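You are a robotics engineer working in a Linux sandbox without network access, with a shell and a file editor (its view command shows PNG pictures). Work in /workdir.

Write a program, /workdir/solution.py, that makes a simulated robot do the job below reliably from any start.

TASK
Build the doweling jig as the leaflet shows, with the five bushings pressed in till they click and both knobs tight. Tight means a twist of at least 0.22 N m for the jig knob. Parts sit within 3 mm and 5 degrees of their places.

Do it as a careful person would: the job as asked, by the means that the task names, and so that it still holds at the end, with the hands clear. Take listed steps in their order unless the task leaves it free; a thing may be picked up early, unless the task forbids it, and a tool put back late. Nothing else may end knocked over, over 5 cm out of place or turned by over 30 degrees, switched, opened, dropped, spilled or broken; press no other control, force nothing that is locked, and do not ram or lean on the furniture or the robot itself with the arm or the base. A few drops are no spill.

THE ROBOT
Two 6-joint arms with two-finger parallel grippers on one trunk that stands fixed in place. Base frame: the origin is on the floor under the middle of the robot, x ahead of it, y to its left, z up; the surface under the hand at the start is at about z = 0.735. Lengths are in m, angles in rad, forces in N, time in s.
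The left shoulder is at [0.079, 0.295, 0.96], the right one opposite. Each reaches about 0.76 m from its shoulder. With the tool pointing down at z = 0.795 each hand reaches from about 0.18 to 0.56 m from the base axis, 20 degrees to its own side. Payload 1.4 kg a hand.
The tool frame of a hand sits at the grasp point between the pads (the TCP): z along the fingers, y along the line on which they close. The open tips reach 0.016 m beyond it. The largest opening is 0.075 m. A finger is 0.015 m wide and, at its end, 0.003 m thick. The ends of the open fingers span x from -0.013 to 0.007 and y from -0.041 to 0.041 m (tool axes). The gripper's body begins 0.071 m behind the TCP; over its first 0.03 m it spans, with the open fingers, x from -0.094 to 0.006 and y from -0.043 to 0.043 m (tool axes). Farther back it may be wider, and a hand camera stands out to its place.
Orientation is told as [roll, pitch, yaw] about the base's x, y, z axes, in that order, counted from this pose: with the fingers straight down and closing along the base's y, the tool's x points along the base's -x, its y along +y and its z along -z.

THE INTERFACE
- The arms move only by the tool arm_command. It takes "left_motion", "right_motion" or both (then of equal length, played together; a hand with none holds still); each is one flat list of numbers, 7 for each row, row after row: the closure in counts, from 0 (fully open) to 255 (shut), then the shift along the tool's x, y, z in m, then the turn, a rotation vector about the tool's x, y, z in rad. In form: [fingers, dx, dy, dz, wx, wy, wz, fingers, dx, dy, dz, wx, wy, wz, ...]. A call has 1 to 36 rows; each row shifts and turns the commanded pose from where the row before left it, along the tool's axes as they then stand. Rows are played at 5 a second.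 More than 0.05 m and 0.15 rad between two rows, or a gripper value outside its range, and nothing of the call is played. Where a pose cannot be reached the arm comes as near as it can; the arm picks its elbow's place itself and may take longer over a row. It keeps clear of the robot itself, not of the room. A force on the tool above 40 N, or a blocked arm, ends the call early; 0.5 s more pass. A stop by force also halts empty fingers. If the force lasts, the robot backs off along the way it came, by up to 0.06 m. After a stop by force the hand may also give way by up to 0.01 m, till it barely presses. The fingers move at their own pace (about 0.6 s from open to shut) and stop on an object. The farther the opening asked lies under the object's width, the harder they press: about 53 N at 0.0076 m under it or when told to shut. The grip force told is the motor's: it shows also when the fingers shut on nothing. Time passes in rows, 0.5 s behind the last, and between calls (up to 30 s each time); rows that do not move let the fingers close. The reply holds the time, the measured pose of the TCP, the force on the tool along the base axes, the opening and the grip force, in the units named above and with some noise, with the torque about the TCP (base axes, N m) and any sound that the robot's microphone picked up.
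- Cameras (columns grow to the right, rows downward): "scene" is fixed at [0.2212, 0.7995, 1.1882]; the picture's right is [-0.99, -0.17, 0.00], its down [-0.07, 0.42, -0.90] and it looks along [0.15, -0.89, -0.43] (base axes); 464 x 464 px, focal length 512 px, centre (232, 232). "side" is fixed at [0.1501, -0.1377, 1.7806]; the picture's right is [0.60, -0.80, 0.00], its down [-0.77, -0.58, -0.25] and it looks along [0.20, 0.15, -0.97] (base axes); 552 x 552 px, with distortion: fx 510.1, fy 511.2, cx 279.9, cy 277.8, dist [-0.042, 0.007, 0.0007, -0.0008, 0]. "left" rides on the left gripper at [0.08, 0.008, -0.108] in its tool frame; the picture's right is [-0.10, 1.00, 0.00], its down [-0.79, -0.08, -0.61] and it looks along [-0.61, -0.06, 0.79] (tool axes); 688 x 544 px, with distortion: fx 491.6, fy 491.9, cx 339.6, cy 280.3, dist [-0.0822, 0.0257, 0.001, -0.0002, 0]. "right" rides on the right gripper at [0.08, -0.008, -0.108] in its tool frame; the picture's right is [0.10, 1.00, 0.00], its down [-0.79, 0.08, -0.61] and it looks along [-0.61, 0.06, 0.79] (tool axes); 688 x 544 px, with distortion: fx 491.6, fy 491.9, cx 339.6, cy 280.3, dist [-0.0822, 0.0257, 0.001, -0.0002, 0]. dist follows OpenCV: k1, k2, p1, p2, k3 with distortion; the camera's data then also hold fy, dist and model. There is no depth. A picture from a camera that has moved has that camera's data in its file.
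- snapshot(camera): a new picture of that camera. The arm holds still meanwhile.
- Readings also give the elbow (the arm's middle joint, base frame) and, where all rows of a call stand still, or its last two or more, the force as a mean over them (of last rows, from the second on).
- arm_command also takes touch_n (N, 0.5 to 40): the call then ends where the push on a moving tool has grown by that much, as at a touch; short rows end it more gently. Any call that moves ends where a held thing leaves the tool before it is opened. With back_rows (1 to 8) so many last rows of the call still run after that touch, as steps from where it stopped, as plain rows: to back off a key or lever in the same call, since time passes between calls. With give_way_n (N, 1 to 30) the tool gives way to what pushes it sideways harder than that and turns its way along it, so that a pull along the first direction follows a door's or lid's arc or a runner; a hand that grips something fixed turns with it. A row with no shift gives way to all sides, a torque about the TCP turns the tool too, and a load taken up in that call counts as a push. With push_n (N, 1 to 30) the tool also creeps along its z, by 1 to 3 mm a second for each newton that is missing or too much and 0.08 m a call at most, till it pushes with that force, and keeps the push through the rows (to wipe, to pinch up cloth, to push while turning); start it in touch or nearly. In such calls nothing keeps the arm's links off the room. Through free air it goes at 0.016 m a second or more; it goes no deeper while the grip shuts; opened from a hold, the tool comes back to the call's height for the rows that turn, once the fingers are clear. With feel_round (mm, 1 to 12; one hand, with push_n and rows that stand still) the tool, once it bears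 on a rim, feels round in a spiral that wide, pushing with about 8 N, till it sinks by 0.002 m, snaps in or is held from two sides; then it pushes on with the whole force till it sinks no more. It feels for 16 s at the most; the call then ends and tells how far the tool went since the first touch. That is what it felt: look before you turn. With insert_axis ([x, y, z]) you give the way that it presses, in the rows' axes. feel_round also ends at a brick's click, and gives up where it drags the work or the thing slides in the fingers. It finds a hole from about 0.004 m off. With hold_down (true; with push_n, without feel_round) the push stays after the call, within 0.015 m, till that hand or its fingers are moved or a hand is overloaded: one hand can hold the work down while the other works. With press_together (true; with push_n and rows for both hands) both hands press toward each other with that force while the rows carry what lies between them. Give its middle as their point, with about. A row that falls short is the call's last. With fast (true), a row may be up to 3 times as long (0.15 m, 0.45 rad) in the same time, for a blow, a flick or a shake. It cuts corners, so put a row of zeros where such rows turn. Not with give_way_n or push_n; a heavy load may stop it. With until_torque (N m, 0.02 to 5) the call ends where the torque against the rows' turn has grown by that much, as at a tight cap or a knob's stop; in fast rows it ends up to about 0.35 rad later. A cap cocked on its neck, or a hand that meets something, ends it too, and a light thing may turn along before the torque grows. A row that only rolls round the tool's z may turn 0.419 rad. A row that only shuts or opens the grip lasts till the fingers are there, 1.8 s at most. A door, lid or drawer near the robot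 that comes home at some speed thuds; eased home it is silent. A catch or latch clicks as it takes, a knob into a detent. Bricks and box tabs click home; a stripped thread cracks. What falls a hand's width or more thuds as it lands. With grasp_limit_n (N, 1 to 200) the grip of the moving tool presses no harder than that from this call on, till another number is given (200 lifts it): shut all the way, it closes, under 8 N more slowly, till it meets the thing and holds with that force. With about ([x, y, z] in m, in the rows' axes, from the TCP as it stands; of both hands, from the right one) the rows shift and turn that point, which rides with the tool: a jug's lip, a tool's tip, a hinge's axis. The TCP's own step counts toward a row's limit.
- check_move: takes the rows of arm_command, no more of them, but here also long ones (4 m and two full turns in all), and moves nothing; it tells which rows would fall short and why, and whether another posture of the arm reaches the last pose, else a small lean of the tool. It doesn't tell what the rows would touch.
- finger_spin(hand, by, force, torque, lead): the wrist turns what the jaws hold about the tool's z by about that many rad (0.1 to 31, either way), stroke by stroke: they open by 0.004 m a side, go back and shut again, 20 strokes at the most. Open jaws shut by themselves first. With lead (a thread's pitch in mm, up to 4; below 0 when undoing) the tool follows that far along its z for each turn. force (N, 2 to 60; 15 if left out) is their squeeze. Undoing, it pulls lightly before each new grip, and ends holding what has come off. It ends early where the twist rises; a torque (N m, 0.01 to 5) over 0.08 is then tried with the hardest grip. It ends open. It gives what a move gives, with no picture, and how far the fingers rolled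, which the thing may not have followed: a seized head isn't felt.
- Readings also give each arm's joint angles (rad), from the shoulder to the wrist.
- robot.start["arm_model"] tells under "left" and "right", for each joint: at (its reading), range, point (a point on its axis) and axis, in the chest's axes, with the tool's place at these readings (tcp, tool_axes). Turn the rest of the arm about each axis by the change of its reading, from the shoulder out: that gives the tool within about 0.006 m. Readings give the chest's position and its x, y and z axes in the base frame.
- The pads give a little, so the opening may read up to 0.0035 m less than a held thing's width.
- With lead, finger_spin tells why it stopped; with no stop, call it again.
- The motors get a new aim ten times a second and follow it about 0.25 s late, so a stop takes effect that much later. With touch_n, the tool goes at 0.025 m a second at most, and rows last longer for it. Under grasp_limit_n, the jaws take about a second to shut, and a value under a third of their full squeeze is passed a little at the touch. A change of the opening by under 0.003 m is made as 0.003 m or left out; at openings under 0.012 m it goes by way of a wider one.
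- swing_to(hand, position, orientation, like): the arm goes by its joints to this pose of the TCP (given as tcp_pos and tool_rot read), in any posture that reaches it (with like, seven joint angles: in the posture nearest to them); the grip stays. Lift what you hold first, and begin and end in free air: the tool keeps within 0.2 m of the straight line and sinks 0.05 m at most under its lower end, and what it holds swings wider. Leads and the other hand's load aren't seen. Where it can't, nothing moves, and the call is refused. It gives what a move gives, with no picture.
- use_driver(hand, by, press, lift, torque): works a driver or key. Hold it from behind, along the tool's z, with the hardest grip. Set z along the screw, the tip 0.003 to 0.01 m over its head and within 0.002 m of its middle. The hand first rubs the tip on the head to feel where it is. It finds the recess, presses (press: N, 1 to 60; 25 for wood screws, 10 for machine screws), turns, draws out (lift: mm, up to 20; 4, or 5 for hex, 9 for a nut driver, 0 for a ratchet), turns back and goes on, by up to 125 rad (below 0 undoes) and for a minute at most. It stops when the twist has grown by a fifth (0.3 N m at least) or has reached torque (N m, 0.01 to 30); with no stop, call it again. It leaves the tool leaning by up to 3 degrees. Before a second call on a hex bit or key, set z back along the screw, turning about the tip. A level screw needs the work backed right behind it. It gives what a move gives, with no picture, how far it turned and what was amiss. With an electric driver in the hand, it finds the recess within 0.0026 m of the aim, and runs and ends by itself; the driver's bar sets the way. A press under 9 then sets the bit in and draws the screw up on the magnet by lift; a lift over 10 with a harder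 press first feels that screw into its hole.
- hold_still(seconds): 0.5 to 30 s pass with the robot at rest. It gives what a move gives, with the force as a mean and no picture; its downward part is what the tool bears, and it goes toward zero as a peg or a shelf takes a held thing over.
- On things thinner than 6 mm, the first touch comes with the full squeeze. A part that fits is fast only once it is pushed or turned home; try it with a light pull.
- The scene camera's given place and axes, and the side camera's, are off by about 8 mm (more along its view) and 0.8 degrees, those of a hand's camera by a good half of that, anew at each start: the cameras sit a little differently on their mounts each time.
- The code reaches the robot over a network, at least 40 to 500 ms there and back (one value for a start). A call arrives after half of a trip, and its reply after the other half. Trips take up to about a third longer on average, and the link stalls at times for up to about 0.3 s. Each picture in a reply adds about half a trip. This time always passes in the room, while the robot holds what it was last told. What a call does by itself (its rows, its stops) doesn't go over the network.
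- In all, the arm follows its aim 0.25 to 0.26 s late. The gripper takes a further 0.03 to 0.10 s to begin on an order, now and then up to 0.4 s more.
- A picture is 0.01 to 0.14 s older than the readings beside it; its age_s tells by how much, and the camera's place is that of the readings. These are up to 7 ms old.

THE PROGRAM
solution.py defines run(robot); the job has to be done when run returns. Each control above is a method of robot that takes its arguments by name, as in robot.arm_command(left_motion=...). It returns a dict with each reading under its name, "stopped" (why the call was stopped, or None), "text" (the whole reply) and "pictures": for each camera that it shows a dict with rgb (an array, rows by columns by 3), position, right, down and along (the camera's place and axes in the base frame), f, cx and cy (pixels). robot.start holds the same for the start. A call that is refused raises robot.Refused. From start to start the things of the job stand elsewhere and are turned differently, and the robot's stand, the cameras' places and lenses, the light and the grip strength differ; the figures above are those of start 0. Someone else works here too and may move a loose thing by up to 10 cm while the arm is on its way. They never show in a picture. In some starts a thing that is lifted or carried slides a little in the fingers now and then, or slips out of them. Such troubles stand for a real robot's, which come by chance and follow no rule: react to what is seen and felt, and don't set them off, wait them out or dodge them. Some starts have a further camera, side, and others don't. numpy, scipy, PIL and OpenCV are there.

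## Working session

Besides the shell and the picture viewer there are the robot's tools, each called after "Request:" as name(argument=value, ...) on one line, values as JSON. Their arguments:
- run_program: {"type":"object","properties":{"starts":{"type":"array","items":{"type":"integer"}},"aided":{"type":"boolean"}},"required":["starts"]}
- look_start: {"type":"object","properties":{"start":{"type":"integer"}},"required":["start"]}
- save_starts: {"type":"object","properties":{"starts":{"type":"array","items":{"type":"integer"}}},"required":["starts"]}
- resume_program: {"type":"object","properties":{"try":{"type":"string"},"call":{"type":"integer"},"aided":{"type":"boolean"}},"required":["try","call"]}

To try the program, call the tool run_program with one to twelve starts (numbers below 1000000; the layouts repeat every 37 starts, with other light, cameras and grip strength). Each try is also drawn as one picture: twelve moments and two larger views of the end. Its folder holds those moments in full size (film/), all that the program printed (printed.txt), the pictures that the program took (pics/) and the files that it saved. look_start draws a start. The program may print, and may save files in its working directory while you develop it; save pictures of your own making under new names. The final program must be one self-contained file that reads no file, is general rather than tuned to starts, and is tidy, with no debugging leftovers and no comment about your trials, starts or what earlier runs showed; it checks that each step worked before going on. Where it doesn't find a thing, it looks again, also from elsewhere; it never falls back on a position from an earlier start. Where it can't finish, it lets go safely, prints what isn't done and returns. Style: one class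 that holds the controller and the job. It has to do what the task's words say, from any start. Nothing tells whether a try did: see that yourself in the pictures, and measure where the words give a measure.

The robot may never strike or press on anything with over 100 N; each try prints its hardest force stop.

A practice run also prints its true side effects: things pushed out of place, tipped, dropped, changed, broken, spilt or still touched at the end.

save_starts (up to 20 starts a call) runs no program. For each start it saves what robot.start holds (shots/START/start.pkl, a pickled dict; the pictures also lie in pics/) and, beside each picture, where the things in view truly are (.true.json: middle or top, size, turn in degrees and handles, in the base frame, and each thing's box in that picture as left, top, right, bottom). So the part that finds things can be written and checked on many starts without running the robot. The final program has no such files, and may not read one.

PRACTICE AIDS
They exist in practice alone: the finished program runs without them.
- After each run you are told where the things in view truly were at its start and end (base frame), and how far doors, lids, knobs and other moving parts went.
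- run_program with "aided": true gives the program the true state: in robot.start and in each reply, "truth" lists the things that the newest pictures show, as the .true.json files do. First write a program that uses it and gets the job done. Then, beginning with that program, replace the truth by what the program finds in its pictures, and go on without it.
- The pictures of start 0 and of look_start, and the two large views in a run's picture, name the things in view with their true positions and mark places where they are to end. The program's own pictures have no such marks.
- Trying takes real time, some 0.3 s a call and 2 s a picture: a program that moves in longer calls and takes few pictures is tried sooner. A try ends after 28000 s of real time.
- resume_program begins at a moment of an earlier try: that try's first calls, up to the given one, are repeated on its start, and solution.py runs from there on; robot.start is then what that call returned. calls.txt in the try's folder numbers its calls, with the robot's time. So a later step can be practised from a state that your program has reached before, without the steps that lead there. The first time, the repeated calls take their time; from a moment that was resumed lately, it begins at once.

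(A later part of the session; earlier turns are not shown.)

Request:
run_program(starts=[40,28,48,34,64,38,24,25,26,31,32,33], aided=true)

```text
start 40: the program ran to its end; ended at 369 s after 156 calls; force stops 0; side effects: none; picture: runs/022_start40/film.png
truly, at the start (base frame, m): jig bed middle [0.582, -0.09, 0.79], turned -97.0 degrees; jig fence middle [0.683, -0.102, 0.751], turned -96.0 degrees; jig stop middle [0.69, -0.32, 0.749], turned -162.0 degrees; guide bar middle [0.424, -0.109, 0.745], turned 69.0 degrees; turned spacer middle [0.521, 0.197, 0.755], turned 164.0 degrees; thick jig washer middle [0.443, -0.294, 0.739], turned -137.0 degrees; turned spacer middle [0.488, 0.276, 0.755], turned 32.0 degrees; thick jig washer middle [0.365, -0.305, 0.739], turned 50.0 degrees; small drill bushing middle [0.478, 0.136, 0.743], turned -145.0 degrees; medium drill bushing middle [0.5, 0.084, 0.744], turned -94.0 degrees; large drill bushing middle [0.725, 0.097, 0.748], turned -112.0 degrees; medium drill bushing middle [0.718, -0.223, 0.744], turned -29.0 degrees; small drill bushing middle [0.582, 0.203, 0.743], turned 95.0 degrees; jig knob middle [0.554, -0.291, 0.748], turned 177.0 degrees; jig knob middle [0.494, -0.392, 0.748], turned 39.0 degrees; raised panel middle [0.516, 0.41, 0.746], turned -93.0 degrees
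truly, at the end (base frame, m): jig bed middle [0.582, -0.09, 0.79], turned -97.0 degrees; jig fence middle [0.711, -0.039, 0.751], turned -94.0 degrees; jig stop middle [0.574, -0.019, 0.781], turned -96.0 degrees; guide bar middle [0.424, -0.109, 0.745], turned 69.0 degrees; turned spacer middle [0.521, 0.197, 0.755], turned 164.0 degrees; thick jig washer middle [0.443, -0.294, 0.739], turned -137.0 degrees; turned spacer middle [0.488, 0.276, 0.755], turned 32.0 degrees; thick jig washer middle [0.365, -0.305, 0.739], turned 50.0 degrees; small drill bushing middle [0.478, 0.136, 0.743], turned -145.0 degrees; medium drill bushing middle [0.5, 0.084, 0.744], turned -94.0 degrees; large drill bushing middle [0.725, 0.097, 0.748], turned -112.0 degrees; medium drill bushing middle [0.718, -0.223, 0.744], turned -29.0 degrees; small drill bushing middle [0.582, 0.203, 0.743], turned 95.0 degrees; jig knob middle [0.554, -0.291, 0.748], turned 177.0 degrees; jig knob middle [0.494, -0.392, 0.748], turned 39.0 degrees; raised panel middle [0.516, 0.41, 0.746], turned -93.0 degrees
Trying again: something is in the way of the right hand.
Trying again: something is in the way of the right hand.
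Trying again: something is in the way of the right hand.
Trying again: something is in the way of the right hand.
Trying again: something is in the way of the right hand.
Trying again: something is in the way of the right hand.
Trying again: the fence is out of reach in this grip.
Trying again: no hand could bring the fence from where it lay.
Trying again: something is in the way of the right hand.
Stopped: no hand could bring the fence from where it lay.
Not done: fence, spacer, spacer, bar, small bushing, medium bushing, large bushing, medium bushing, small bushing, washer, washer, knob, knob.

start 28: the program ran to its end; ended at 1406 s after 794 calls; force stops 0; side effects: none; picture: runs/022_start28/film.png
truly, at the start (base frame, m): jig bed middle [0.481, -0.24, 0.79], turned -97.0 degrees; jig fence middle [0.598, -0.186, 0.751], turned -88.0 degrees; jig stop middle [0.438, -0.477, 0.749], turned -117.0 degrees; guide bar middle [0.362, -0.227, 0.745], turned -98.0 degrees; turned spacer middle [0.382, 0.003, 0.755], turned -146.0 degrees; thick jig washer middle [0.282, -0.345, 0.739], turned 147.0 degrees; turned spacer middle [0.428, 0.081, 0.755], turned 170.0 degrees; thick jig washer middle [0.607, -0.396, 0.739], turned 107.0 degrees; small drill bushing middle [0.291, -0.281, 0.743], turned 15.0 degrees; medium drill bushing middle [0.706, 0.006, 0.744], turned 173.0 degrees; large drill bushing middle [0.296, -0.161, 0.748], turned 102.0 degrees; medium drill bushing middle [0.647, 0.0, 0.744], turned -51.0 degrees; small drill bushing middle [0.637, -0.273, 0.743], turned -94.0 degrees; jig knob middle [0.52, -0.486, 0.748], turned 156.0 degrees; jig knob middle [0.349, -0.409, 0.748], turned 175.0 degrees; knob stile middle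 [0.415, 0.477, 0.756], turned 83.0 degrees
truly, at the end (base frame, m): jig bed middle [0.48, -0.24, 0.79], turned -96.0 degrees; jig fence middle [0.507, -0.243, 0.783], turned -96.0 degrees; jig stop middle [0.472, -0.169, 0.781], turned -96.0 degrees; guide bar middle [0.471, -0.24, 0.817], turned 84.0 degrees; turned spacer middle [0.483, -0.13, 0.787], turned 125.0 degrees; thick jig washer middle [0.482, -0.13, 0.831], turned 52.0 degrees; turned spacer middle [0.461, -0.348, 0.787], turned 179.0 degrees; thick jig washer middle [0.461, -0.348, 0.831], turned 101.0 degrees; small drill bushing middle [0.477, -0.178, 0.824], turned 140.0 degrees; medium drill bushing middle [0.468, -0.272, 0.824], turned -62.0 degrees; large drill bushing middle [0.471, -0.24, 0.824], turned 7.0 degrees; medium drill bushing middle [0.475, -0.207, 0.824], turned -66.0 degrees; small drill bushing middle [0.465, -0.301, 0.824], turned -146.0 degrees; jig knob middle [0.461, -0.349, 0.848], turned -173.0 degrees; jig knob middle [0.483, -0.13, 0.848], turned 18.0 degrees; knob stile middle [0.415, 0.477, 0.756], turned 83.0 degrees
Trying again: no hand could bring the medium bushing from where it lay.
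Trying again: no hand could bring the medium bushing from where it lay.
Trying again: no hand could bring the medium bushing from where it lay.
The jig is built.

start 48: the program ran to its end; ended at 1754 s after 884 calls; force stops 0; side effects: none; picture: runs/022_start48/film.png
truly, at the start (base frame, m): jig bed middle [0.432, -0.19, 0.79], turned -97.0 degrees; jig fence middle [0.555, -0.149, 0.751], turned -88.0 degrees; jig stop middle [0.518, -0.387, 0.749], turned -20.0 degrees; guide bar middle [0.307, -0.187, 0.745], turned -94.0 degrees; turned spacer middle [0.358, 0.006, 0.755], turned -49.0 degrees; thick jig washer middle [0.374, -0.465, 0.739], turned 169.0 degrees; turned spacer middle [0.395, 0.091, 0.755], turned 170.0 degrees; thick jig washer middle [0.472, -0.483, 0.739], turned -81.0 degrees; small drill bushing middle [0.529, 0.0, 0.743], turned 122.0 degrees; medium drill bushing middle [0.368, 0.139, 0.744], turned -29.0 degrees; large drill bushing middle [0.603, 0.085, 0.748], turned -9.0 degrees; medium drill bushing middle [0.299, 0.009, 0.744], turned -116.0 degrees; small drill bushing middle [0.319, 0.089, 0.743], turned 20.0 degrees; jig knob middle [0.237, -0.238, 0.748], turned 17.0 degrees; jig knob middle [0.399, -0.415, 0.748], turned -177.0 degrees; bushing holder middle [0.478, 0.043, 0.748], turned -97.0 degrees
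truly, at the end (base frame, m): jig bed middle [0.421, -0.185, 0.79], turned -92.0 degrees; jig fence middle [0.449, -0.186, 0.783], turned -92.0 degrees; jig stop middle [0.409, -0.115, 0.781], turned 88.0 degrees; guide bar middle [0.413, -0.184, 0.817], turned -92.0 degrees; turned spacer middle [0.416, -0.074, 0.787], turned -138.0 degrees; thick jig washer middle [0.416, -0.075, 0.831], turned 75.0 degrees; turned spacer middle [0.41, -0.295, 0.787], turned -162.0 degrees; thick jig washer middle [0.411, -0.294, 0.831], turned -9.0 degrees; small drill bushing middle [0.411, -0.246, 0.824], turned -81.0 degrees; medium drill bushing middle [0.412, -0.217, 0.824], turned -81.0 degrees; large drill bushing middle [0.413, -0.184, 0.824], turned -11.0 degrees; medium drill bushing middle [0.414, -0.151, 0.824], turned -170.0 degrees; small drill bushing middle [0.415, -0.122, 0.824], turned 142.0 degrees; jig knob middle [0.416, -0.075, 0.848], turned 37.0 degrees; jig knob middle [0.41, -0.295, 0.848], turned -75.0 degrees; knob stile middle [0.365, 0.527, 0.756], turned 83.0 degrees
Trying again: the stop is not where it was.
Trying again: the fingers did not get the medium bushing squarely.
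Trying again: the medium bushing would not go to its place.
Trying again: something is in the way of the right hand.
The jig is built.

start 34: the program ran to its end; ended at 1563 s after 859 calls; force stops 0; side effects: none; picture: runs/022_start34/film.png
truly, at the start (base frame, m): jig bed middle [0.532, -0.14, 0.79], turned -96.0 degrees; jig fence middle [0.655, -0.124, 0.751], turned -85.0 degrees; jig stop middle [0.463, -0.354, 0.749], turned 152.0 degrees; guide bar middle [0.408, -0.119, 0.745], turned -97.0 degrees; turned spacer middle [0.458, 0.196, 0.755], turned 89.0 degrees; thick jig washer middle [0.558, -0.406, 0.739], turned -74.0 degrees; turned spacer middle [0.392, 0.052, 0.755], turned -83.0 degrees; thick jig washer middle [0.358, -0.424, 0.739], turned 155.0 degrees; small drill bushing middle [0.414, 0.196, 0.743], turned 60.0 degrees; medium drill bushing middle [0.701, 0.132, 0.744], turned 40.0 degrees; large drill bushing middle [0.47, 0.081, 0.748], turned 114.0 degrees; medium drill bushing middle [0.705, 0.195, 0.744], turned 99.0 degrees; small drill bushing middle [0.519, 0.196, 0.743], turned 96.0 degrees; jig knob middle [0.391, -0.315, 0.748], turned -125.0 degrees; jig knob middle [0.64, -0.402, 0.748], turned -159.0 degrees; bushing holder middle [0.578, 0.093, 0.748], turned -96.0 degrees
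truly, at the end (base frame, m): jig bed middle [0.527, -0.139, 0.79], turned -95.0 degrees; jig fence middle [0.555, -0.142, 0.783], turned -95.0 degrees; jig stop middle [0.519, -0.068, 0.781], turned 85.0 degrees; guide bar middle [0.52, -0.138, 0.817], turned -95.0 degrees; turned spacer middle [0.509, -0.248, 0.787], turned 127.0 degrees; thick jig washer middle [0.51, -0.248, 0.831], turned -33.0 degrees; turned spacer middle [0.53, -0.029, 0.787], turned -177.0 degrees; thick jig washer middle [0.53, -0.029, 0.831], turned -77.0 degrees; small drill bushing middle [0.526, -0.076, 0.824], turned 150.0 degrees; medium drill bushing middle [0.523, -0.105, 0.824], turned 132.0 degrees; large drill bushing middle [0.52, -0.138, 0.824], turned 154.0 degrees; medium drill bushing middle [0.517, -0.171, 0.824], turned -105.0 degrees; small drill bushing middle [0.514, -0.2, 0.824], turned -81.0 degrees; jig knob middle [0.529, -0.029, 0.848], turned -179.0 degrees; jig knob middle [0.509, -0.248, 0.848], turned -70.0 degrees; raised panel middle [0.466, 0.36, 0.746], turned -93.0 degrees
Trying again: something is in the way of the right hand.
Trying again: the knob slipped out.
The jig is built.

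start 64: the program ran to its end; ended at 1470 s after 806 calls; force stops 0; side effects: none; picture: runs/022_start64/film.png
truly, at the start (base frame, m): jig bed middle [0.531, -0.24, 0.79], turned -97.0 degrees; jig fence middle [0.649, -0.222, 0.751], turned -105.0 degrees; jig stop middle [0.67, -0.354, 0.749], turned -77.0 degrees; guide bar middle [0.402, -0.221, 0.745], turned -91.0 degrees; turned spacer middle [0.339, -0.305, 0.755], turned -45.0 degrees; thick jig washer middle [0.583, -0.503, 0.739], turned -166.0 degrees; turned spacer middle [0.676, -0.099, 0.755], turned 53.0 degrees; thick jig washer middle [0.528, -0.507, 0.739], turned 6.0 degrees; small drill bushing middle [0.516, 0.019, 0.743], turned -36.0 degrees; medium drill bushing middle [0.667, -0.033, 0.744], turned -56.0 degrees; large drill bushing middle [0.385, -0.025, 0.748], turned -151.0 degrees; medium drill bushing middle [0.503, 0.105, 0.744], turned 1.0 degrees; small drill bushing middle [0.438, 0.097, 0.743], turned 176.0 degrees; jig knob middle [0.394, -0.467, 0.748], turned 177.0 degrees; jig knob middle [0.466, -0.596, 0.748], turned -132.0 degrees; knob stile middle [0.465, 0.477, 0.756], turned 83.0 degrees
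truly, at the end (base frame, m): jig bed middle [0.532, -0.241, 0.79], turned -95.0 degrees; jig fence middle [0.56, -0.244, 0.783], turned -95.0 degrees; jig stop middle [0.524, -0.171, 0.781], turned -95.0 degrees; guide bar middle [0.524, -0.24, 0.817], turned 85.0 degrees; turned spacer middle [0.534, -0.131, 0.787], turned -143.0 degrees; thick jig washer middle [0.515, -0.35, 0.831], turned -131.0 degrees; turned spacer middle [0.514, -0.35, 0.787], turned -14.0 degrees; thick jig washer middle [0.534, -0.131, 0.831], turned -90.0 degrees; small drill bushing middle [0.53, -0.178, 0.824], turned 146.0 degrees; medium drill bushing middle [0.521, -0.273, 0.824], turned -62.0 degrees; large drill bushing middle [0.524, -0.24, 0.824], turned 113.0 degrees; medium drill bushing middle [0.527, -0.207, 0.824], turned -96.0 degrees; small drill bushing middle [0.518, -0.302, 0.824], turned -59.0 degrees; jig knob middle [0.515, -0.35, 0.848], turned 129.0 degrees; jig knob middle [0.534, -0.131, 0.848], turned 176.0 degrees; knob stile middle [0.465, 0.477, 0.756], turned 83.0 degrees
Trying again: the medium bushing has turned.
Trying again: something is in the way of the left hand.
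Trying again: the medium bushing has turned.
The jig is built.

start 38: the program ran to its end; ended at 1358 s after 777 calls; force stops 8, the hardest at 40 N; side effects: none; picture: runs/022_start38/film.png
truly, at the start (base frame, m): jig bed middle [0.449, -0.211, 0.79], turned -86.0 degrees; jig fence middle [0.584, -0.071, 0.751], turned -87.0 degrees; jig stop middle [0.339, -0.299, 0.749], turned 1.0 degrees; guide bar middle [0.341, -0.114, 0.745], turned 88.0 degrees; turned spacer middle [0.568, 0.077, 0.755], turned 174.0 degrees; thick jig washer middle [0.482, -0.427, 0.739], turned 37.0 degrees; turned spacer middle [0.339, 0.183, 0.755], turned -156.0 degrees; thick jig washer middle [0.569, -0.321, 0.739], turned -129.0 degrees; small drill bushing middle [0.403, 0.072, 0.743], turned -125.0 degrees; medium drill bushing middle [0.688, 0.091, 0.744], turned -34.0 degrees; large drill bushing middle [0.313, 0.103, 0.748], turned 144.0 degrees; medium drill bushing middle [0.236, -0.223, 0.744], turned -141.0 degrees; small drill bushing middle [0.275, -0.161, 0.743], turned 175.0 degrees; jig knob middle [0.351, -0.434, 0.748], turned 19.0 degrees; jig knob middle [0.572, -0.414, 0.748], turned -178.0 degrees; bushing holder middle [0.478, 0.093, 0.748], turned -96.0 degrees
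truly, at the end (base frame, m): jig bed middle [0.457, -0.214, 0.79], turned -79.0 degrees; jig fence middle [0.484, -0.209, 0.783], turned -79.0 degrees; jig stop middle [0.43, -0.148, 0.781], turned 101.0 degrees; guide bar middle [0.449, -0.216, 0.817], turned -80.0 degrees; turned spacer middle [0.469, -0.323, 0.787], turned 50.0 degrees; thick jig washer middle [0.429, -0.107, 0.831], turned -42.0 degrees; turned spacer middle [0.429, -0.107, 0.787], turned -160.0 degrees; thick jig washer middle [0.469, -0.324, 0.831], turned -116.0 degrees; small drill bushing middle [0.438, -0.155, 0.824], turned 61.0 degrees; medium drill bushing middle [0.455, -0.249, 0.824], turned 100.0 degrees; large drill bushing middle [0.449, -0.216, 0.824], turned 65.0 degrees; medium drill bushing middle [0.443, -0.184, 0.824], turned 118.0 degrees; small drill bushing middle [0.461, -0.277, 0.824], turned -80.0 degrees; jig knob middle [0.429, -0.108, 0.848], turned -112.0 degrees; jig knob middle [0.469, -0.324, 0.848], turned 21.0 degrees; raised panel middle [0.366, 0.36, 0.746], turned -93.0 degrees
Trying again: something is in the way of the left hand.
Trying again: the hand did not get to the medium bushing.
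Trying again: the medium bushing is not where it was.
The jig is built.

start 24: the program ran to its end; ended at 1249 s after 731 calls; force stops 0; side effects: none; picture: runs/022_start24/film.png
truly, at the start (base frame, m): jig bed middle [0.382, -0.04, 0.79], turned -97.0 degrees; jig fence middle [0.514, -0.051, 0.751], turned 72.0 degrees; jig stop middle [0.203, -0.31, 0.749], turned 80.0 degrees; guide bar middle [0.27, -0.104, 0.745], turned -88.0 degrees; turned spacer middle [0.514, 0.199, 0.755], turned 108.0 degrees; thick jig washer middle [0.275, -0.355, 0.739], turned 107.0 degrees; turned spacer middle [0.293, 0.283, 0.755], turned 79.0 degrees; thick jig washer middle [0.189, 0.027, 0.739], turned -44.0 degrees; small drill bushing middle [0.33, 0.177, 0.743], turned 159.0 degrees; medium drill bushing middle [0.523, 0.089, 0.744], turned -22.0 degrees; large drill bushing middle [0.345, 0.284, 0.748], turned -134.0 degrees; medium drill bushing middle [0.236, 0.177, 0.744], turned 107.0 degrees; small drill bushing middle [0.521, 0.248, 0.743], turned -28.0 degrees; jig knob middle [0.401, -0.296, 0.748], turned -165.0 degrees; jig knob middle [0.5, -0.245, 0.748], turned 120.0 degrees; bushing holder middle [0.428, 0.193, 0.748], turned -97.0 degrees
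truly, at the end (base frame, m): jig bed middle [0.383, -0.041, 0.79], turned -96.0 degrees; jig fence middle [0.41, -0.044, 0.783], turned 84.0 degrees; jig stop middle [0.376, 0.03, 0.781], turned -96.0 degrees; guide bar middle [0.375, -0.04, 0.817], turned -96.0 degrees; turned spacer middle [0.363, -0.149, 0.787], turned 14.0 degrees; thick jig washer middle [0.388, 0.069, 0.831], turned 160.0 degrees; turned spacer middle [0.388, 0.069, 0.787], turned -18.0 degrees; thick jig washer middle [0.363, -0.149, 0.831], turned 122.0 degrees; small drill bushing middle [0.368, -0.102, 0.824], turned 156.0 degrees; medium drill bushing middle [0.379, -0.007, 0.824], turned -144.0 degrees; large drill bushing middle [0.375, -0.04, 0.824], turned 162.0 degrees; medium drill bushing middle [0.372, -0.073, 0.824], turned 163.0 degrees; small drill bushing middle [0.382, 0.021, 0.824], turned -134.0 degrees; jig knob middle [0.363, -0.149, 0.848], turned 89.0 degrees; jig knob middle [0.387, 0.07, 0.848], turned 74.0 degrees; raised panel middle [0.316, 0.46, 0.746], turned -93.0 degrees
Trying again: the medium bushing did not click.
The jig is built.

start 25: the program ran to its end; ended at 1284 s after 775 calls; force stops 0; side effects: none; picture: runs/022_start25/film.png
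truly, at the start (base frame, m): jig bed middle [0.432, -0.04, 0.79], turned -97.0 degrees; jig fence middle [0.555, -0.124, 0.751], turned 75.0 degrees; jig stop middle [0.522, -0.317, 0.749], turned -13.0 degrees; guide bar middle [0.271, -0.048, 0.745], turned -110.0 degrees; turned spacer middle [0.379, 0.142, 0.755], turned -150.0 degrees; thick jig washer middle [0.453, -0.244, 0.739], turned 140.0 degrees; turned spacer middle [0.325, 0.311, 0.755], turned -178.0 degrees; thick jig washer middle [0.487, -0.399, 0.739], turned 7.0 degrees; small drill bushing middle [0.608, 0.191, 0.743], turned 133.0 degrees; medium drill bushing middle [0.297, 0.119, 0.744], turned 49.0 degrees; large drill bushing middle [0.546, 0.036, 0.748], turned -140.0 degrees; medium drill bushing middle [0.452, 0.297, 0.744], turned 22.0 degrees; small drill bushing middle [0.297, 0.184, 0.743], turned 141.0 degrees; jig knob middle [0.4, -0.33, 0.748], turned 118.0 degrees; jig knob middle [0.339, -0.227, 0.748], turned -177.0 degrees; bushing holder middle [0.478, 0.193, 0.748], turned -97.0 degrees
truly, at the end (base frame, m): jig bed middle [0.436, -0.04, 0.79], turned -96.0 degrees; jig fence middle [0.464, -0.043, 0.783], turned 84.0 degrees; jig stop middle [0.428, 0.031, 0.781], turned -96.0 degrees; guide bar middle [0.428, -0.039, 0.817], turned -96.0 degrees; turned spacer middle [0.439, 0.07, 0.787], turned 114.0 degrees; thick jig washer middle [0.416, -0.149, 0.831], turned 66.0 degrees; turned spacer middle [0.417, -0.148, 0.787], turned 86.0 degrees; thick jig washer middle [0.439, 0.07, 0.831], turned -44.0 degrees; small drill bushing middle [0.422, -0.1, 0.824], turned -174.0 degrees; medium drill bushing middle [0.425, -0.072, 0.824], turned 145.0 degrees; large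 drill bushing middle [0.428, -0.039, 0.824], turned -98.0 degrees; medium drill bushing middle [0.432, -0.006, 0.824], turned -146.0 degrees; small drill bushing middle [0.435, 0.023, 0.824], turned 45.0 degrees; jig knob middle [0.416, -0.148, 0.848], turned -21.0 degrees; jig knob middle [0.439, 0.07, 0.848], turned 121.0 degrees; raised panel middle [0.366, 0.46, 0.746], turned -93.0 degrees
Trying again: the bar slipped out.
Trying again: the small bushing slipped out.
Trying again: the large bushing is not where it was.
The jig is built.

start 26: the program ran to its end; ended at 1328 s after 778 calls; force stops 0; side effects: none; picture: runs/022_start26/film.png
truly, at the start (base frame, m): jig bed middle [0.482, -0.04, 0.79], turned -96.0 degrees; jig fence middle [0.61, -0.044, 0.751], turned -94.0 degrees; jig stop middle [0.519, -0.317, 0.749], turned -28.0 degrees; guide bar middle [0.339, 0.101, 0.745], turned -103.0 degrees; turned spacer middle [0.338, -0.077, 0.755], turned -103.0 degrees; thick jig washer middle [0.29, -0.23, 0.739], turned -30.0 degrees; turned spacer middle [0.6, 0.088, 0.755], turned -28.0 degrees; thick jig washer middle [0.326, -0.315, 0.739], turned 14.0 degrees; small drill bushing middle [0.386, -0.09, 0.743], turned 63.0 degrees; medium drill bushing middle [0.648, 0.177, 0.744], turned -161.0 degrees; large drill bushing middle [0.418, 0.313, 0.748], turned 52.0 degrees; medium drill bushing middle [0.62, 0.241, 0.744], turned -84.0 degrees; small drill bushing middle [0.572, 0.27, 0.743], turned -68.0 degrees; jig knob middle [0.352, -0.239, 0.748], turned 143.0 degrees; jig knob middle [0.571, -0.246, 0.748], turned 39.0 degrees; bushing holder middle [0.511, 0.205, 0.748], turned -109.0 degrees
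truly, at the end (base frame, m): jig bed middle [0.481, -0.041, 0.79], turned -96.0 degrees; jig fence middle [0.509, -0.044, 0.783], turned -96.0 degrees; jig stop middle [0.474, 0.03, 0.781], turned -96.0 degrees; guide bar middle [0.474, -0.041, 0.817], turned -97.0 degrees; turned spacer middle [0.486, 0.069, 0.787], turned -63.0 degrees; thick jig washer middle [0.486, 0.069, 0.831], turned 18.0 degrees; turned spacer middle [0.461, -0.15, 0.787], turned -65.0 degrees; thick jig washer middle [0.461, -0.149, 0.831], turned -83.0 degrees; small drill bushing middle [0.467, -0.102, 0.824], turned -100.0 degrees; medium drill bushing middle [0.47, -0.074, 0.824], turned -142.0 degrees; large drill bushing middle [0.474, -0.041, 0.824], turned -58.0 degrees; medium drill bushing middle [0.478, -0.008, 0.824], turned -141.0 degrees; small drill bushing middle [0.481, 0.021, 0.824], turned -139.0 degrees; jig knob middle [0.461, -0.15, 0.848], turned 116.0 degrees; jig knob middle [0.486, 0.069, 0.848], turned -5.0 degrees; raised panel middle [0.416, 0.46, 0.746], turned -93.0 degrees
The jig is built.

start 31: the program ran to its end; ended at 1901 s after 900 calls; force stops 0; side effects: none; picture: runs/022_start31/film.png
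truly, at the start (base frame, m): jig bed middle [0.432, -0.19, 0.79], turned -96.0 degrees; jig fence middle [0.537, -0.316, 0.751], turned 92.0 degrees; jig stop middle [0.535, -0.461, 0.749], turned 89.0 degrees; guide bar middle [0.306, -0.158, 0.745], turned -97.0 degrees; turned spacer middle [0.306, 0.156, 0.755], turned 4.0 degrees; thick jig washer middle [0.32, -0.405, 0.739], turned -106.0 degrees; turned spacer middle [0.259, 0.039, 0.755], turned -117.0 degrees; thick jig washer middle [0.363, -0.5, 0.739], turned 50.0 degrees; small drill bushing middle [0.448, 0.161, 0.743], turned 124.0 degrees; medium drill bushing middle [0.583, -0.097, 0.744], turned 161.0 degrees; large drill bushing middle [0.321, 0.058, 0.748], turned -64.0 degrees; medium drill bushing middle [0.383, 0.078, 0.744], turned 23.0 degrees; small drill bushing middle [0.383, -0.017, 0.743], turned -67.0 degrees; jig knob middle [0.378, -0.431, 0.748], turned -114.0 degrees; jig knob middle [0.25, -0.363, 0.748], turned -155.0 degrees; bushing holder middle [0.478, 0.043, 0.748], turned -96.0 degrees
truly, at the end (base frame, m): jig bed middle [0.43, -0.189, 0.79], turned -97.0 degrees; jig fence middle [0.457, -0.193, 0.783], turned -97.0 degrees; jig stop middle [0.423, -0.118, 0.781], turned 84.0 degrees; guide bar middle [0.421, -0.189, 0.817], turned -97.0 degrees; turned spacer middle [0.408, -0.298, 0.787], turned -13.0 degrees; thick jig washer middle [0.409, -0.297, 0.831], turned 153.0 degrees; turned spacer middle [0.434, -0.079, 0.787], turned -162.0 degrees; thick jig washer middle [0.434, -0.079, 0.831], turned -44.0 degrees; small drill bushing middle [0.414, -0.25, 0.824], turned -84.0 degrees; medium drill bushing middle [0.417, -0.222, 0.824], turned -92.0 degrees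; large drill bushing middle [0.421, -0.189, 0.824], turned -160.0 degrees; medium drill bushing middle [0.425, -0.156, 0.824], turned -65.0 degrees; small drill bushing middle [0.428, -0.127, 0.824], turned -174.0 degrees; jig knob middle [0.409, -0.298, 0.848], turned 161.0 degrees; jig knob middle [0.435, -0.079, 0.848], turned -174.0 degrees; raised panel middle [0.366, 0.31, 0.746], turned -93.0 degrees
Trying again: the spacer is not where it was.
The jig is built.

start 32: the program ran to its end; ended at 616 s after 317 calls; force stops 0; side effects: none; picture: runs/022_start32/film.png
truly, at the start (base frame, m): jig bed middle [0.382, -0.04, 0.79], turned -97.0 degrees; jig fence middle [0.518, 0.043, 0.751], turned 98.0 degrees; jig stop middle [0.206, -0.327, 0.749], turned 67.0 degrees; guide bar middle [0.259, -0.022, 0.745], turned -95.0 degrees; turned spacer middle [0.327, 0.161, 0.755], turned -23.0 degrees; thick jig washer middle [0.461, -0.291, 0.739], turned 121.0 degrees; turned spacer middle [0.34, 0.287, 0.755], turned -96.0 degrees; thick jig washer middle [0.407, -0.363, 0.739], turned 73.0 degrees; small drill bushing middle [0.558, 0.212, 0.743], turned -62.0 degrees; medium drill bushing middle [0.204, 0.199, 0.744], turned -72.0 degrees; large drill bushing middle [0.344, 0.218, 0.748], turned -154.0 degrees; medium drill bushing middle [0.21, 0.152, 0.744], turned 164.0 degrees; small drill bushing middle [0.289, 0.308, 0.743], turned -154.0 degrees; jig knob middle [0.186, -0.02, 0.748], turned 177.0 degrees; jig knob middle [0.227, -0.253, 0.748], turned -120.0 degrees; raised panel middle [0.316, 0.46, 0.746], turned -93.0 degrees
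truly, at the end (base frame, m): jig bed middle [0.383, -0.04, 0.79], turned -97.0 degrees; jig fence middle [0.411, -0.044, 0.783], turned 83.0 degrees; jig stop middle [0.377, 0.031, 0.781], turned 83.0 degrees; guide bar middle [0.28, -0.12, 0.754], turned -94.0 degrees; turned spacer middle [0.389, 0.07, 0.787], turned -120.0 degrees; thick jig washer middle [0.461, -0.291, 0.739], turned 121.0 degrees; turned spacer middle [0.362, -0.148, 0.787], turned 166.0 degrees; thick jig washer middle [0.407, -0.363, 0.739], turned 73.0 degrees; small drill bushing middle [0.558, 0.212, 0.743], turned -62.0 degrees; medium drill bushing middle [0.204, 0.199, 0.744], turned -72.0 degrees; large drill bushing middle [0.344, 0.218, 0.748], turned -154.0 degrees; medium drill bushing middle [0.21, 0.152, 0.744], turned 164.0 degrees; small drill bushing middle [0.289, 0.308, 0.743], turned -154.0 degrees; jig knob middle [0.186, -0.02, 0.748], turned 177.0 degrees; jig knob middle [0.227, -0.253, 0.748], turned -120.0 degrees; raised panel middle [0.316, 0.46, 0.746], turned -93.0 degrees
Trying again: the bar slipped out.
Trying again: no hand could bring the bar from where it lay.
Trying again: no hand could bring the bar from where it lay.
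Trying again: no hand could bring the bar from where it lay.
Trying again: the bar does not end where it did.
Trying again: the bar does not end where it did.
Trying again: the bar does not end where it did.
Stopped: the bar is not where it was.
Not done: bar, small bushing, medium bushing, large bushing, medium bushing, small bushing, washer, washer, knob, knob.

start 33: the program ran to its end; ended at 1686 s after 828 calls; force stops 0; side effects: none; picture: runs/022_start33/film.png
truly, at the start (base frame, m): jig bed middle [0.432, -0.19, 0.79], turned -97.0 degrees; jig fence middle [0.569, -0.274, 0.751], turned 97.0 degrees; jig stop middle [0.416, -0.42, 0.749], turned -27.0 degrees; guide bar middle [0.297, -0.173, 0.745], turned -96.0 degrees; turned spacer middle [0.363, 0.133, 0.755], turned -139.0 degrees; thick jig washer middle [0.357, -0.485, 0.739], turned 9.0 degrees; turned spacer middle [0.304, 0.051, 0.755], turned 178.0 degrees; thick jig washer middle [0.228, -0.46, 0.739], turned 163.0 degrees; small drill bushing middle [0.516, -0.017, 0.743], turned 178.0 degrees; medium drill bushing middle [0.519, 0.154, 0.744], turned -176.0 degrees; large drill bushing middle [0.302, 0.101, 0.748], turned 155.0 degrees; medium drill bushing middle [0.596, 0.064, 0.744], turned 92.0 degrees; small drill bushing middle [0.517, 0.026, 0.743], turned 84.0 degrees; jig knob middle [0.245, -0.359, 0.748], turned 27.0 degrees; jig knob middle [0.501, -0.374, 0.748], turned 12.0 degrees; knob stile middle [0.365, 0.527, 0.756], turned 83.0 degrees
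truly, at the end (base frame, m): jig bed middle [0.429, -0.19, 0.79], turned -95.0 degrees; jig fence middle [0.457, -0.192, 0.783], turned -95.0 degrees; jig stop middle [0.421, -0.119, 0.781], turned -95.0 degrees; guide bar middle [0.421, -0.19, 0.817], turned -95.0 degrees; turned spacer middle [0.412, -0.299, 0.787], turned -113.0 degrees; thick jig washer middle [0.431, -0.08, 0.831], turned -87.0 degrees; turned spacer middle [0.43, -0.08, 0.787], turned 82.0 degrees; thick jig washer middle [0.412, -0.299, 0.831], turned 62.0 degrees; small drill bushing middle [0.426, -0.128, 0.824], turned 149.0 degrees; medium drill bushing middle [0.424, -0.157, 0.824], turned -55.0 degrees; large drill bushing middle [0.421, -0.19, 0.824], turned 58.0 degrees; medium drill bushing middle [0.418, -0.223, 0.824], turned -82.0 degrees; small drill bushing middle [0.416, -0.252, 0.824], turned -84.0 degrees; jig knob middle [0.412, -0.299, 0.848], turned -90.0 degrees; jig knob middle [0.431, -0.08, 0.848], turned -99.0 degrees; knob stile middle [0.365, 0.527, 0.756], turned 83.0 degrees
Trying again: the small bushing is not where it was.
Trying again: the small bushing is not where it was.
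Trying again: no hand could bring the small bushing from where it lay.
The jig is built.
```

```bash
cd /workdir && grep -v "sight \|found\|sightings" runs/022_start40/notes.txt | cut -c1-260 | head -70
```

```text
[22 68s]   look_at [ 0.72 -0.21  0.74] 0.1 ['right']
[22 68s] survey 254 s real; lacking []
[22 68s] == checkpoint stop
[22 68s] plan stop right cost 6.3 stage False lean 38>30 roll 25 aslant 0 16s
[25 81s]   refind stop 1.19 TRUE [0.69, -0.32, 0.749] y-162.0 t0
[29 88s]   picked stop width 29.9/22 0.1
[29 88s] MISHAP something is in the way of the right hand
[31 91s] plan stop right cost 7.7 stage [ 0.46 -0.21] lean 29>15 roll 25 aslant 0 15s
[34 108s]   refind stop 1.21 TRUE [0.691, -0.321, 0.749] y-162.0 t0
[37 114s]   picked stop width 29.9/22 0.1
[37 114s] MISHAP something is in the way of the right hand
[39 117s] plan stop right cost 7.8 stage False lean 39>35 roll 18 aslant 1 13s
[42 133s]   refind stop 1.36 TRUE [0.692, -0.321, 0.749] y-162.0 t0
[51 148s]   picked stop width 21.4/22 56.0
[65 169s]   feed 4 calls from [-0.41 -0.39 15.17] [-0.    0.3   0.13] to [0.68 1.61 0.47] [0.0, -0.2, 0.6] TRUE [0.575, -0.019, 0.782] y-97.0 t1
[65 169s]    track stop bias [0. 0.] 14.5 11.2 5.8 0.5
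[69 175s] == checkpoint fence
[69 175s] plan fence right cost 11.3 stage False lean 54>50 roll 25 aslant 0 1s
[72 183s]   refind fence 0.5 TRUE [0.683, -0.102, 0.751] y-96.0 t0
[74 187s]   picked fence width 27.6/20 0.1
[74 187s] MISHAP something is in the way of the right hand
[76 190s] plan fence right cost 13.4 stage False lean 54>50 roll 25 aslant 0 1s
[79 194s]   refind fence 0.83 TRUE [0.683, -0.102, 0.751] y-96.0 t0
[84 202s]   picked fence width 27.6/20 0.8
[84 202s] MISHAP something is in the way of the right hand
[86 205s] plan fence right cost 13.7 stage [ 0.43 -0.33] lean 35>25 roll 25 aslant 1 1s
[90 211s]   refind fence 1.17 TRUE [0.688, -0.102, 0.751] y-96.0 t0
[97 222s]   picked fence width 27.6/20 0.6
[97 222s] MISHAP something is in the way of the right hand
[99 225s] plan fence right cost 14.8 stage False lean 54>50 roll 25 aslant 0 1s
[102 231s]   refind fence 0.74 TRUE [0.695, -0.1, 0.751] y-94.0 t0
[107 240s]   picked fence width 27.6/20 0.5
[107 240s] MISHAP something is in the way of the right hand
[109 243s] plan fence right cost 17.6 stage [0.44 0.07] lean 42>35 roll 25 aslant 1 0s
[113 247s]   refind fence 1.3 TRUE [0.702, -0.099, 0.751] y-94.0 t0
[113 247s]   picked fence width 42.6/20 0.0
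[113 247s] MISHAP the fence is out of reach in this grip
[115 251s] plan_push 14.091602631891046 right [0.01 0.05 0.  ] TRUE [0.702, -0.099, 0.751] y-94.0 t0
[118 267s]   refind fence 1.4 TRUE [0.702, -0.099, 0.751] y-94.0 t0
[123 280s] MISHAP no hand could bring the fence from where it lay
[129 294s]   look_at [ 0.71 -0.05  0.73] 0.2 ['left']
[132 299s]   look_at [0.81 0.05 0.73] 0.2 ['left']
[136 310s]   look_at [ 0.81 -0.15  0.73] 0.2 ['right']
[136 310s] plan_push 13.977007555017417 right [0.02 0.04 0.  ] TRUE [0.707, -0.067, 0.751] y-95.0 t0
[139 323s]   refind fence 0.37 TRUE [0.707, -0.067, 0.751] y-95.0 t0
[145 335s] MISHAP something is in the way of the right hand
[147 338s] plan_push 14.41684544809489 right [0.01 0.05 0.  ] TRUE [0.707, -0.067, 0.751] y-95.0 t0
[150 352s]   refind fence 1.49 TRUE [0.707, -0.067, 0.751] y-95.0 t0
```

View /workdir/runs/022_start40/film.png

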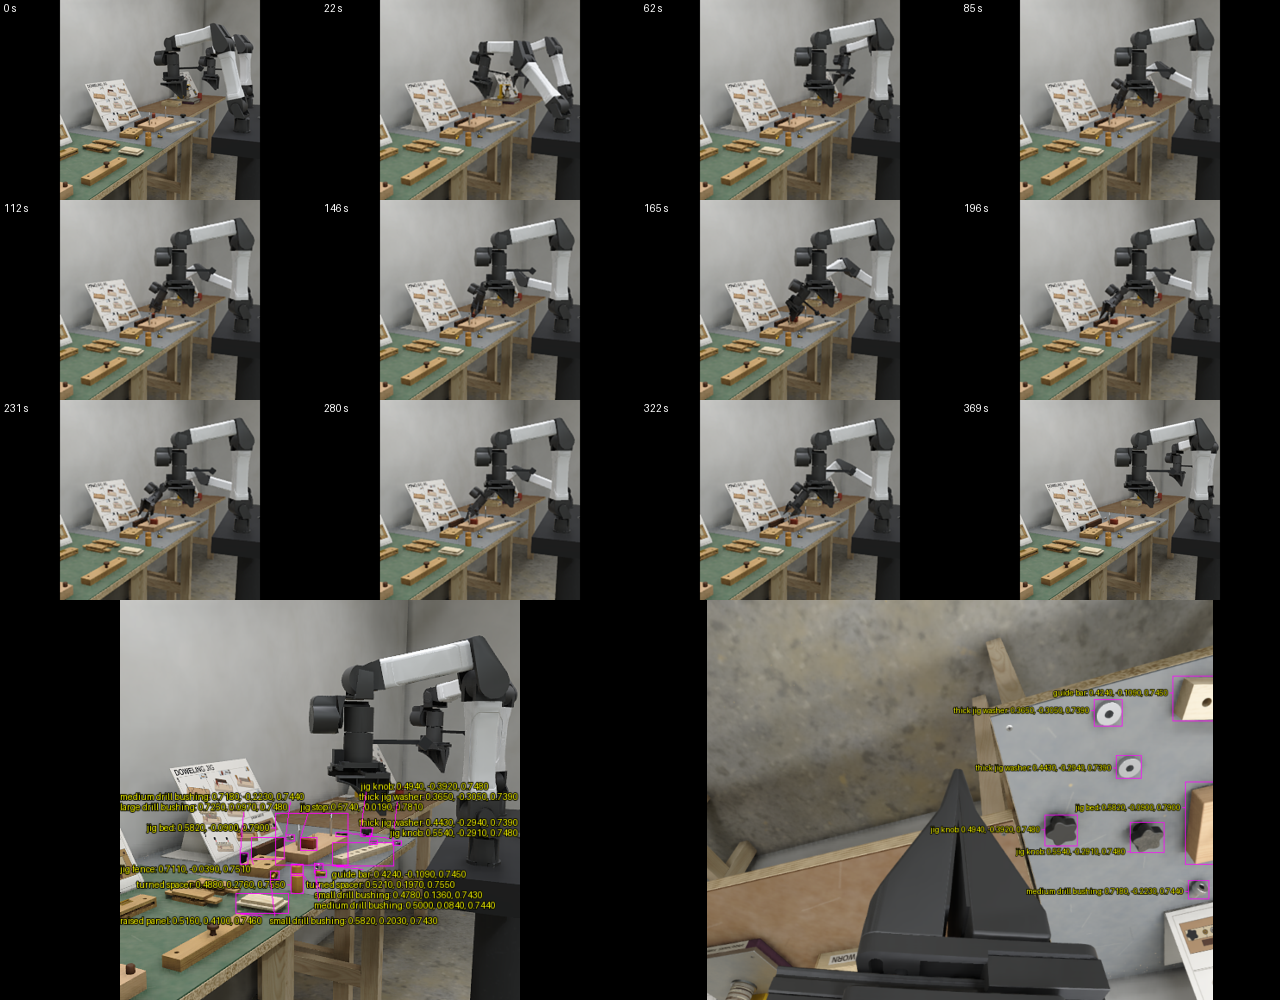

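```bash
cd /workdir && export OMP_NUM_THREADS=1; cat tmp/tr.py; python3 tmp/tr.py 022_start40 right 22 52 "jig stop" | cut -c1-230; python3 tmp/tr.py 022_start40 right 69 114 "jig fence" | cut -c1-230
```

```text
# tr.py run hand n0 n1 name... : lead, force and truth per call
exec(open('/workdir/dev/lab.py').read())
run,hand,a,b=sys.argv[1],sys.argv[2],int(sys.argv[3]),int(sys.argv[4]); L=load_log(run)
def rt(o): r,p,y=o[hand+'_tool_rot']; return pose(o[hand+'_tcp_pos'],rot_z(y)@rot_y(p)@rot_x(r)@DOWN)
C=rt(L[0][3]); np.set_printoptions(precision=1)
for n,call,kw,o in L[1:]:
    if call!='arm_command': continue
    rows=np.reshape(kw.get(hand+'_motion',[]),(-1,7))
    for r in rows: C=C@pose(r[1:4],rot(r[4:]))
    t=twist_between(rt(o),C)
    if a<=n<=b and len(rows):
        s=''
        for k in sys.argv[5:]:
            T=[x for x in o.get('truth') or [] if k in x['name']]
            if T: x=min(T,key=lambda x:norm(x['centre']-rt(o)[:3,3])); s+=f" {k} {(np.array(x['centre'])*1000).astype(int)} t{x['tilt']}"
        print(n,len(rows),rt(o)[:3,3]/MM,'lead',t[:3]/MM,'F',o[hand+'_force'],'w',round(o[hand+'_gripper_width']/MM,1),s)
    if len(rows) and (o['stopped'] or 'out of reach' in o['text']): C=rt(o)
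23 15 [ 687.5 -311.9  809.1] lead [ 1.3 -2.6 -5.7] F [0.1, 0.0, -0.1] w 43.9  jig stop [ 690 -320  749] t0
24 3 [ 690.3 -315.1  789.5] lead [-0.2 -2.1 -6.7] F [-1.3, 0.8, 0.5] w 43.9  jig stop [ 690 -320  749] t0
26 2 [ 690.1 -317.7  784.9] lead [-4.2 -4.5 -8.9] F [-1.2, -0.8, 0.3] w 29.9  jig stop [ 690 -320  749] t0
27 2 [ 688.3 -319.   784.7] lead [ -6.4  -5.5 -10.9] F [-3.4, 0.3, 1.7] w 29.9  jig stop [ 689 -320  750] t4
28 3 [ 692.9 -322.1  783.6] lead [-13.1  -3.6 -28.9] F [-2.2, 1.6, 4.2] w 29.9  jig stop [ 691 -321  749] t0
29 3 [ 693.8 -321.6  786.4] lead [-0.9 -0.5 -2.8] F [4.7, 0.7, -0.2] w 29.9  jig stop [ 691 -321  749] t0
30 2 [ 693.8 -320.5  786.8] lead [ 0.  -1.1 -0.4] F [-1.6, -0.4, 0.7] w 29.9  jig stop [ 691 -321  749] t0
31 3 [ 692.5 -320.3  809.8] lead [ 1.2 -1.2  6.6] F [-0.3, -0.3, 0.1] w 29.9  jig stop [ 691 -321  749] t0
32 30 [ 687.9 -325.6  806.2] lead [ 1.6  1.5 -2.2] F [-1.6, -0.2, -0.3] w 43.9  jig stop [ 691 -321  749] t0
33 3 [ 690.2 -323.9  789.1] lead [ 0.8  1.2 -2.4] F [-2.5, -0.2, 0.2] w 43.9  jig stop [ 691 -321  749] t0
35 2 [ 691.6 -321.9  785.5] lead [-0.6  2.9 -4. ] F [-2.3, 0.1, 1.4] w 29.9  jig stop [ 691 -321  749] t0
36 3 [ 698.  -320.6  784.4] lead [ -8.5   3.2 -21.6] F [-5.9, -0.9, 3.8] w 29.9  jig stop [ 692 -321  749] t0
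37 3 [ 698.4 -321.4  786.4] lead [-0.4  0.8 -2. ] F [2.6, 0.1, 0.1] w 29.9  jig stop [ 692 -321  749] t0
38 2 [ 698.5 -321.3  786.6] lead [-0.1 -0.1 -0.2] F [2.3, 1.0, 1.2] w 29.9  jig stop [ 692 -321  749] t0
39 3 [ 696.1 -321.8  808.3] lead [2.3 0.5 8.1] F [0.4, 0.4, -1.0] w 29.9  jig stop [ 692 -321  749] t0
40 30 [ 666.5 -292.7  797. ] lead [ 1.9 -1.7 -4.5] F [-0.1, -0.2, 0.6] w 43.9  jig stop [ 692 -321  749] t0
41 3 [ 675.3 -300.4  779.5] lead [ 1.3 -2.8 -3.1] F [-4.7, -0.7, 0.1] w 43.9  jig stop [ 692 -321  749] t0
43 2 [ 676.7 -307.1  777.2] lead [ 1.7 -4.2 -2.9] F [-2.5, 0.1, 0.2] w 29.9  jig stop [ 692 -321  749] t0
44 3 [ 685.6 -319.2  764.8] lead [ 0.3 -1.7 -3.5] F [-2.7, 0.1, 0.3] w 29.9  jig stop [ 692 -321  749] t0
45 2 [ 686. -317.  765.] lead [-1.5 -1.3 -4.3] F [-1.7, 0.3, -0.4] w 29.9  jig stop [ 692 -321  749] t0
46 2 [ 684.8 -317.5  763. ] lead [-2.2 -0.4 -3. ] F [0.2, -1.0, -0.1] w 29.9  jig stop [ 692 -321  749] t0
47 4 [ 686.5 -319.6  760.7] lead [-1.2 -1.3 -5.7] F [-1.6, 0.8, 0.4] w 29.9  jig stop [ 692 -321  749] t0
48 2 [ 686.7 -318.5  755.8] lead [-0.5 -3.2 -3.5] F [-7.2, -1.5, 0.6] w 29.9  jig stop [ 692 -321  749] t0
49 3 [ 687.5 -320.5  756.5] lead [-0.5 -3.1 -1.9] F [-2.8, -0.1, 0.8] w 29.9  jig stop [ 692 -321  749] t0
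50 2 [ 687.6 -320.7  754.4] lead [-0.6 -2.9  0.2] F [-0.7, 0.6, 0.8] w 21.4  jig stop [ 690 -321  752] t18
51 3 [ 667.4 -301.8  794.8] lead [ 1.  -0.5  2.6] F [5.0, 1.0, -0.6] w 21.4  jig stop [ 670 -305  792] t17
52 14 [566.  -20.4 821.3] lead [1.5 2.7 0.4] F [1.9, 0.2, 0.7] w 21.4  jig stop [569 -21 817] t1
69 3 [568.7 -18.9 814.6] lead [2.8 0.9 5.8] F [-2.3, -1.2, -0.4] w 27.6  jig fence [ 683 -102  751] t0
70 22 [ 682.  -105.4  811.1] lead [ 1.  -0.2 -5.2] F [0.3, -0.9, -0.3] w 42.6  jig fence [ 683 -102  751] t0
71 3 [ 682.2 -104.7  790. ] lead [ 1.9 -1.1 -4.4] F [-0.9, 0.2, 0.1] w 42.6  jig fence [ 683 -102  751] t0
73 3 [ 691.7 -102.5  788.9] lead [ -6.8  -4.5 -24.2] F [-1.7, 0.2, 3.0] w 27.4  jig fence [ 683 -102  751] t0
74 3 [ 691.4 -100.8  790.3] lead [ 0.3 -1.7 -1.4] F [2.3, -0.5, 0.3] w 27.6  jig fence [ 683 -102  751] t0
75 2 [ 690.8 -100.2  790.4] lead [ 0.6 -0.6 -0.1] F [1.4, 0.2, 0.2] w 27.6  jig fence [ 683 -102  751] t0
76 2 [ 689.3 -101.1  815.7] lead [2.  0.3 4.6] F [1.3, 0.6, -1.0] w 27.6  jig fence [ 683 -102  751] t0
77 2 [ 683.3 -104.2  809.4] lead [-0.4 -1.7 -3.4] F [0.6, 0.3, -0.5] w 42.6  jig fence [ 683 -102  751] t0
78 3 [ 682.  -105.   790.7] lead [ 0.5 -2.6 -3. ] F [2.8, 0.7, -0.9] w 42.6  jig fence [ 683 -102  751] t0
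80 3 [ 684.5 -105.3  774. ] lead [-0.7 -3.  -7.4] F [0.3, -0.9, 1.0] w 27.6  jig fence [ 687 -102  751] t0
81 2 [ 683.7 -106.2  768. ] lead [-1.1 -2.6 -5.7] F [-2.4, -1.0, 0.6] w 27.6  jig fence [ 687 -102  751] t0
82 4 [ 684.1 -105.6  765.6] lead [-1.8 -2.7 -9.7] F [-2.5, -1.1, 1.3] w 27.6  jig fence [ 687 -102  751] t0
83 3 [ 684.9 -104.6  765.6] lead [ -3.4  -3.9 -13.7] F [0.7, -0.4, 2.7] w 27.6  jig fence [ 688 -102  751] t0
84 2 [ 684.8 -103.4  766.3] lead [ 0.1 -1.2 -0.7] F [-2.0, -0.3, -0.8] w 27.6  jig fence [ 688 -102  751] t0
85 2 [ 684.7 -102.9  766.4] lead [ 0.1 -0.5 -0.1] F [0.1, 0.5, -0.1] w 27.6  jig fence [ 688 -102  751] t1
86 2 [ 684.1 -103.4  791.3] lead [ 0.6 -0.   5. ] F [-0.8, -0.4, -0.9] w 27.6  jig fence [ 688 -102  751] t0
87 5 [ 661.1 -141.   797.1] lead [1.1 0.1 1.9] F [2.1, 1.3, -1.6] w 42.6  jig fence [ 688 -102  751] t0
88 2 [ 669.1 -133.5  796.5] lead [ 0.5 -1.6 -7.9] F [-2.6, -0.6, -0.4] w 42.6  jig fence [ 688 -102  751] t0
89 2 [ 669.3 -134.7  785.5] lead [-0.3 -2.1 -6.6] F [-1.8, -1.8, -0.2] w 42.6  jig fence [ 688 -102  751] t0
91 2 [ 675.5 -134.2  779.2] lead [-0.5  0.3 -4.5] F [-7.2, -1.9, 0.3] w 27.6  jig fence [ 688 -102  751] t0
92 2 [ 675.8 -130.2  781.1] lead [-0.9 -1.2 -4.3] F [4.5, 1.2, -0.4] w 27.6  jig fence [ 688 -102  751] t0
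93 3 [ 681.3 -126.8  768.1] lead [ 0.3  0.4 -5. ] F [-2.3, -0.7, -1.1] w 27.6  jig fence [ 688 -102  751] t0
94 2 [ 683.1 -125.2  767.6] lead [-0.3  0.4 -5.1] F [-3.2, -1.5, 0.5] w 27.6  jig fence [ 689 -102  751] t0
95 4 [ 688.8 -121.5  766.7] lead [ -3.3  -0.2 -10.9] F [1.3, 0.4, 2.6] w 27.8  jig fence [ 694 -100  751] t0
96 4 [ 689.  -121.3  766. ] lead [ -6.4  -1.1 -16. ] F [1.3, 0.2, 3.2] w 28.1  jig fence [ 694 -100  751] t0
97 2 [ 689.1 -121.4  767.5] lead [-0.1  0.1 -1.5] F [-1.7, -0.7, -0.7] w 27.6  jig fence [ 695 -100  751] t1
98 2 [ 689.1 -121.2  767.8] lead [ 0.  -0.2 -0.3] F [-0.1, 0.5, -0.3] w 27.6  jig fence [ 695 -100  751] t1
99 2 [ 686.1 -121.2  788.4] lead [ 2.9 -0.3  9.1] F [-4.3, -1.1, -0.1] w 27.6  jig fence [ 695 -100  751] t0
100 10 [ 686.2 -100.5  811.9] lead [ 1.7 -3.6 -6.6] F [0.1, 0.4, 0.5] w 42.6  jig fence [ 695 -100  751] t0
101 3 [ 688.2 -105.8  786.9] lead [ 1.5 -1.9 -3.2] F [-2.2, 0.5, -0.4] w 42.6  jig fence [ 695 -100  751] t0
103 2 [ 695.6 -105.9  788.2] lead [ 1.2 -1.2 -5. ] F [-2.0, -0.3, 0.5] w 27.6  jig fence [ 699 -100  751] t0
104 3 [ 696.1 -105.3  771.3] lead [ 0.5 -1.1 -6.9] F [-2.8, -1.0, -0.1] w 27.6  jig fence [ 700 -100  751] t0
105 5 [ 697.7 -104.2  766. ] lead [ -1.8  -2.1 -11.4] F [-0.2, 0.5, 2.4] w 27.6  jig fence [ 701 -100  751] t0
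106 3 [ 698.8 -103.7  765.4] lead [ -5.3  -3.5 -15.4] F [2.1, 0.6, 2.8] w 27.8  jig fence [702 -99 751] t0
107 2 [ 698.6 -102.2  766.8] lead [ 0.2 -1.5 -1.4] F [-2.0, -1.4, -0.1] w 27.6  jig fence [702 -99 751] t0
108 2 [ 698.7 -101.9  767. ] lead [-0.1 -0.3 -0.2] F [1.7, 0.0, 0.1] w 27.6  jig fence [702 -99 751] t0
109 2 [ 697.6 -101.7  795.4] lead [ 0.9 -0.5  1.4] F [2.4, 0.1, -0.6] w 27.6  jig fence [702 -99 751] t0
110 3 [ 674.5 -168.   789.3] lead [ 0.5 -0.6  5.9] F [-2.7, -1.3, -0.2] w 42.6  jig fence [702 -99 751] t0
111 2 [ 682.7 -162.9  795.5] lead [-1.4  2.  -5.4] F [-2.4, -0.5, 1.0] w 42.6  jig fence [702 -99 751] t0
112 2 [ 680.6 -158.4  783.4] lead [-1.1  0.1 -4.6] F [-1.1, -0.1, 0.2] w 42.6  jig fence [702 -99 751] t0
114 2 [ 680.9 -158.7  783.7] lead [-0.3  0.3 -0.3] F [-2.7, -0.2, -0.7] w 42.6  jig fence [702 -99 751] t0
```

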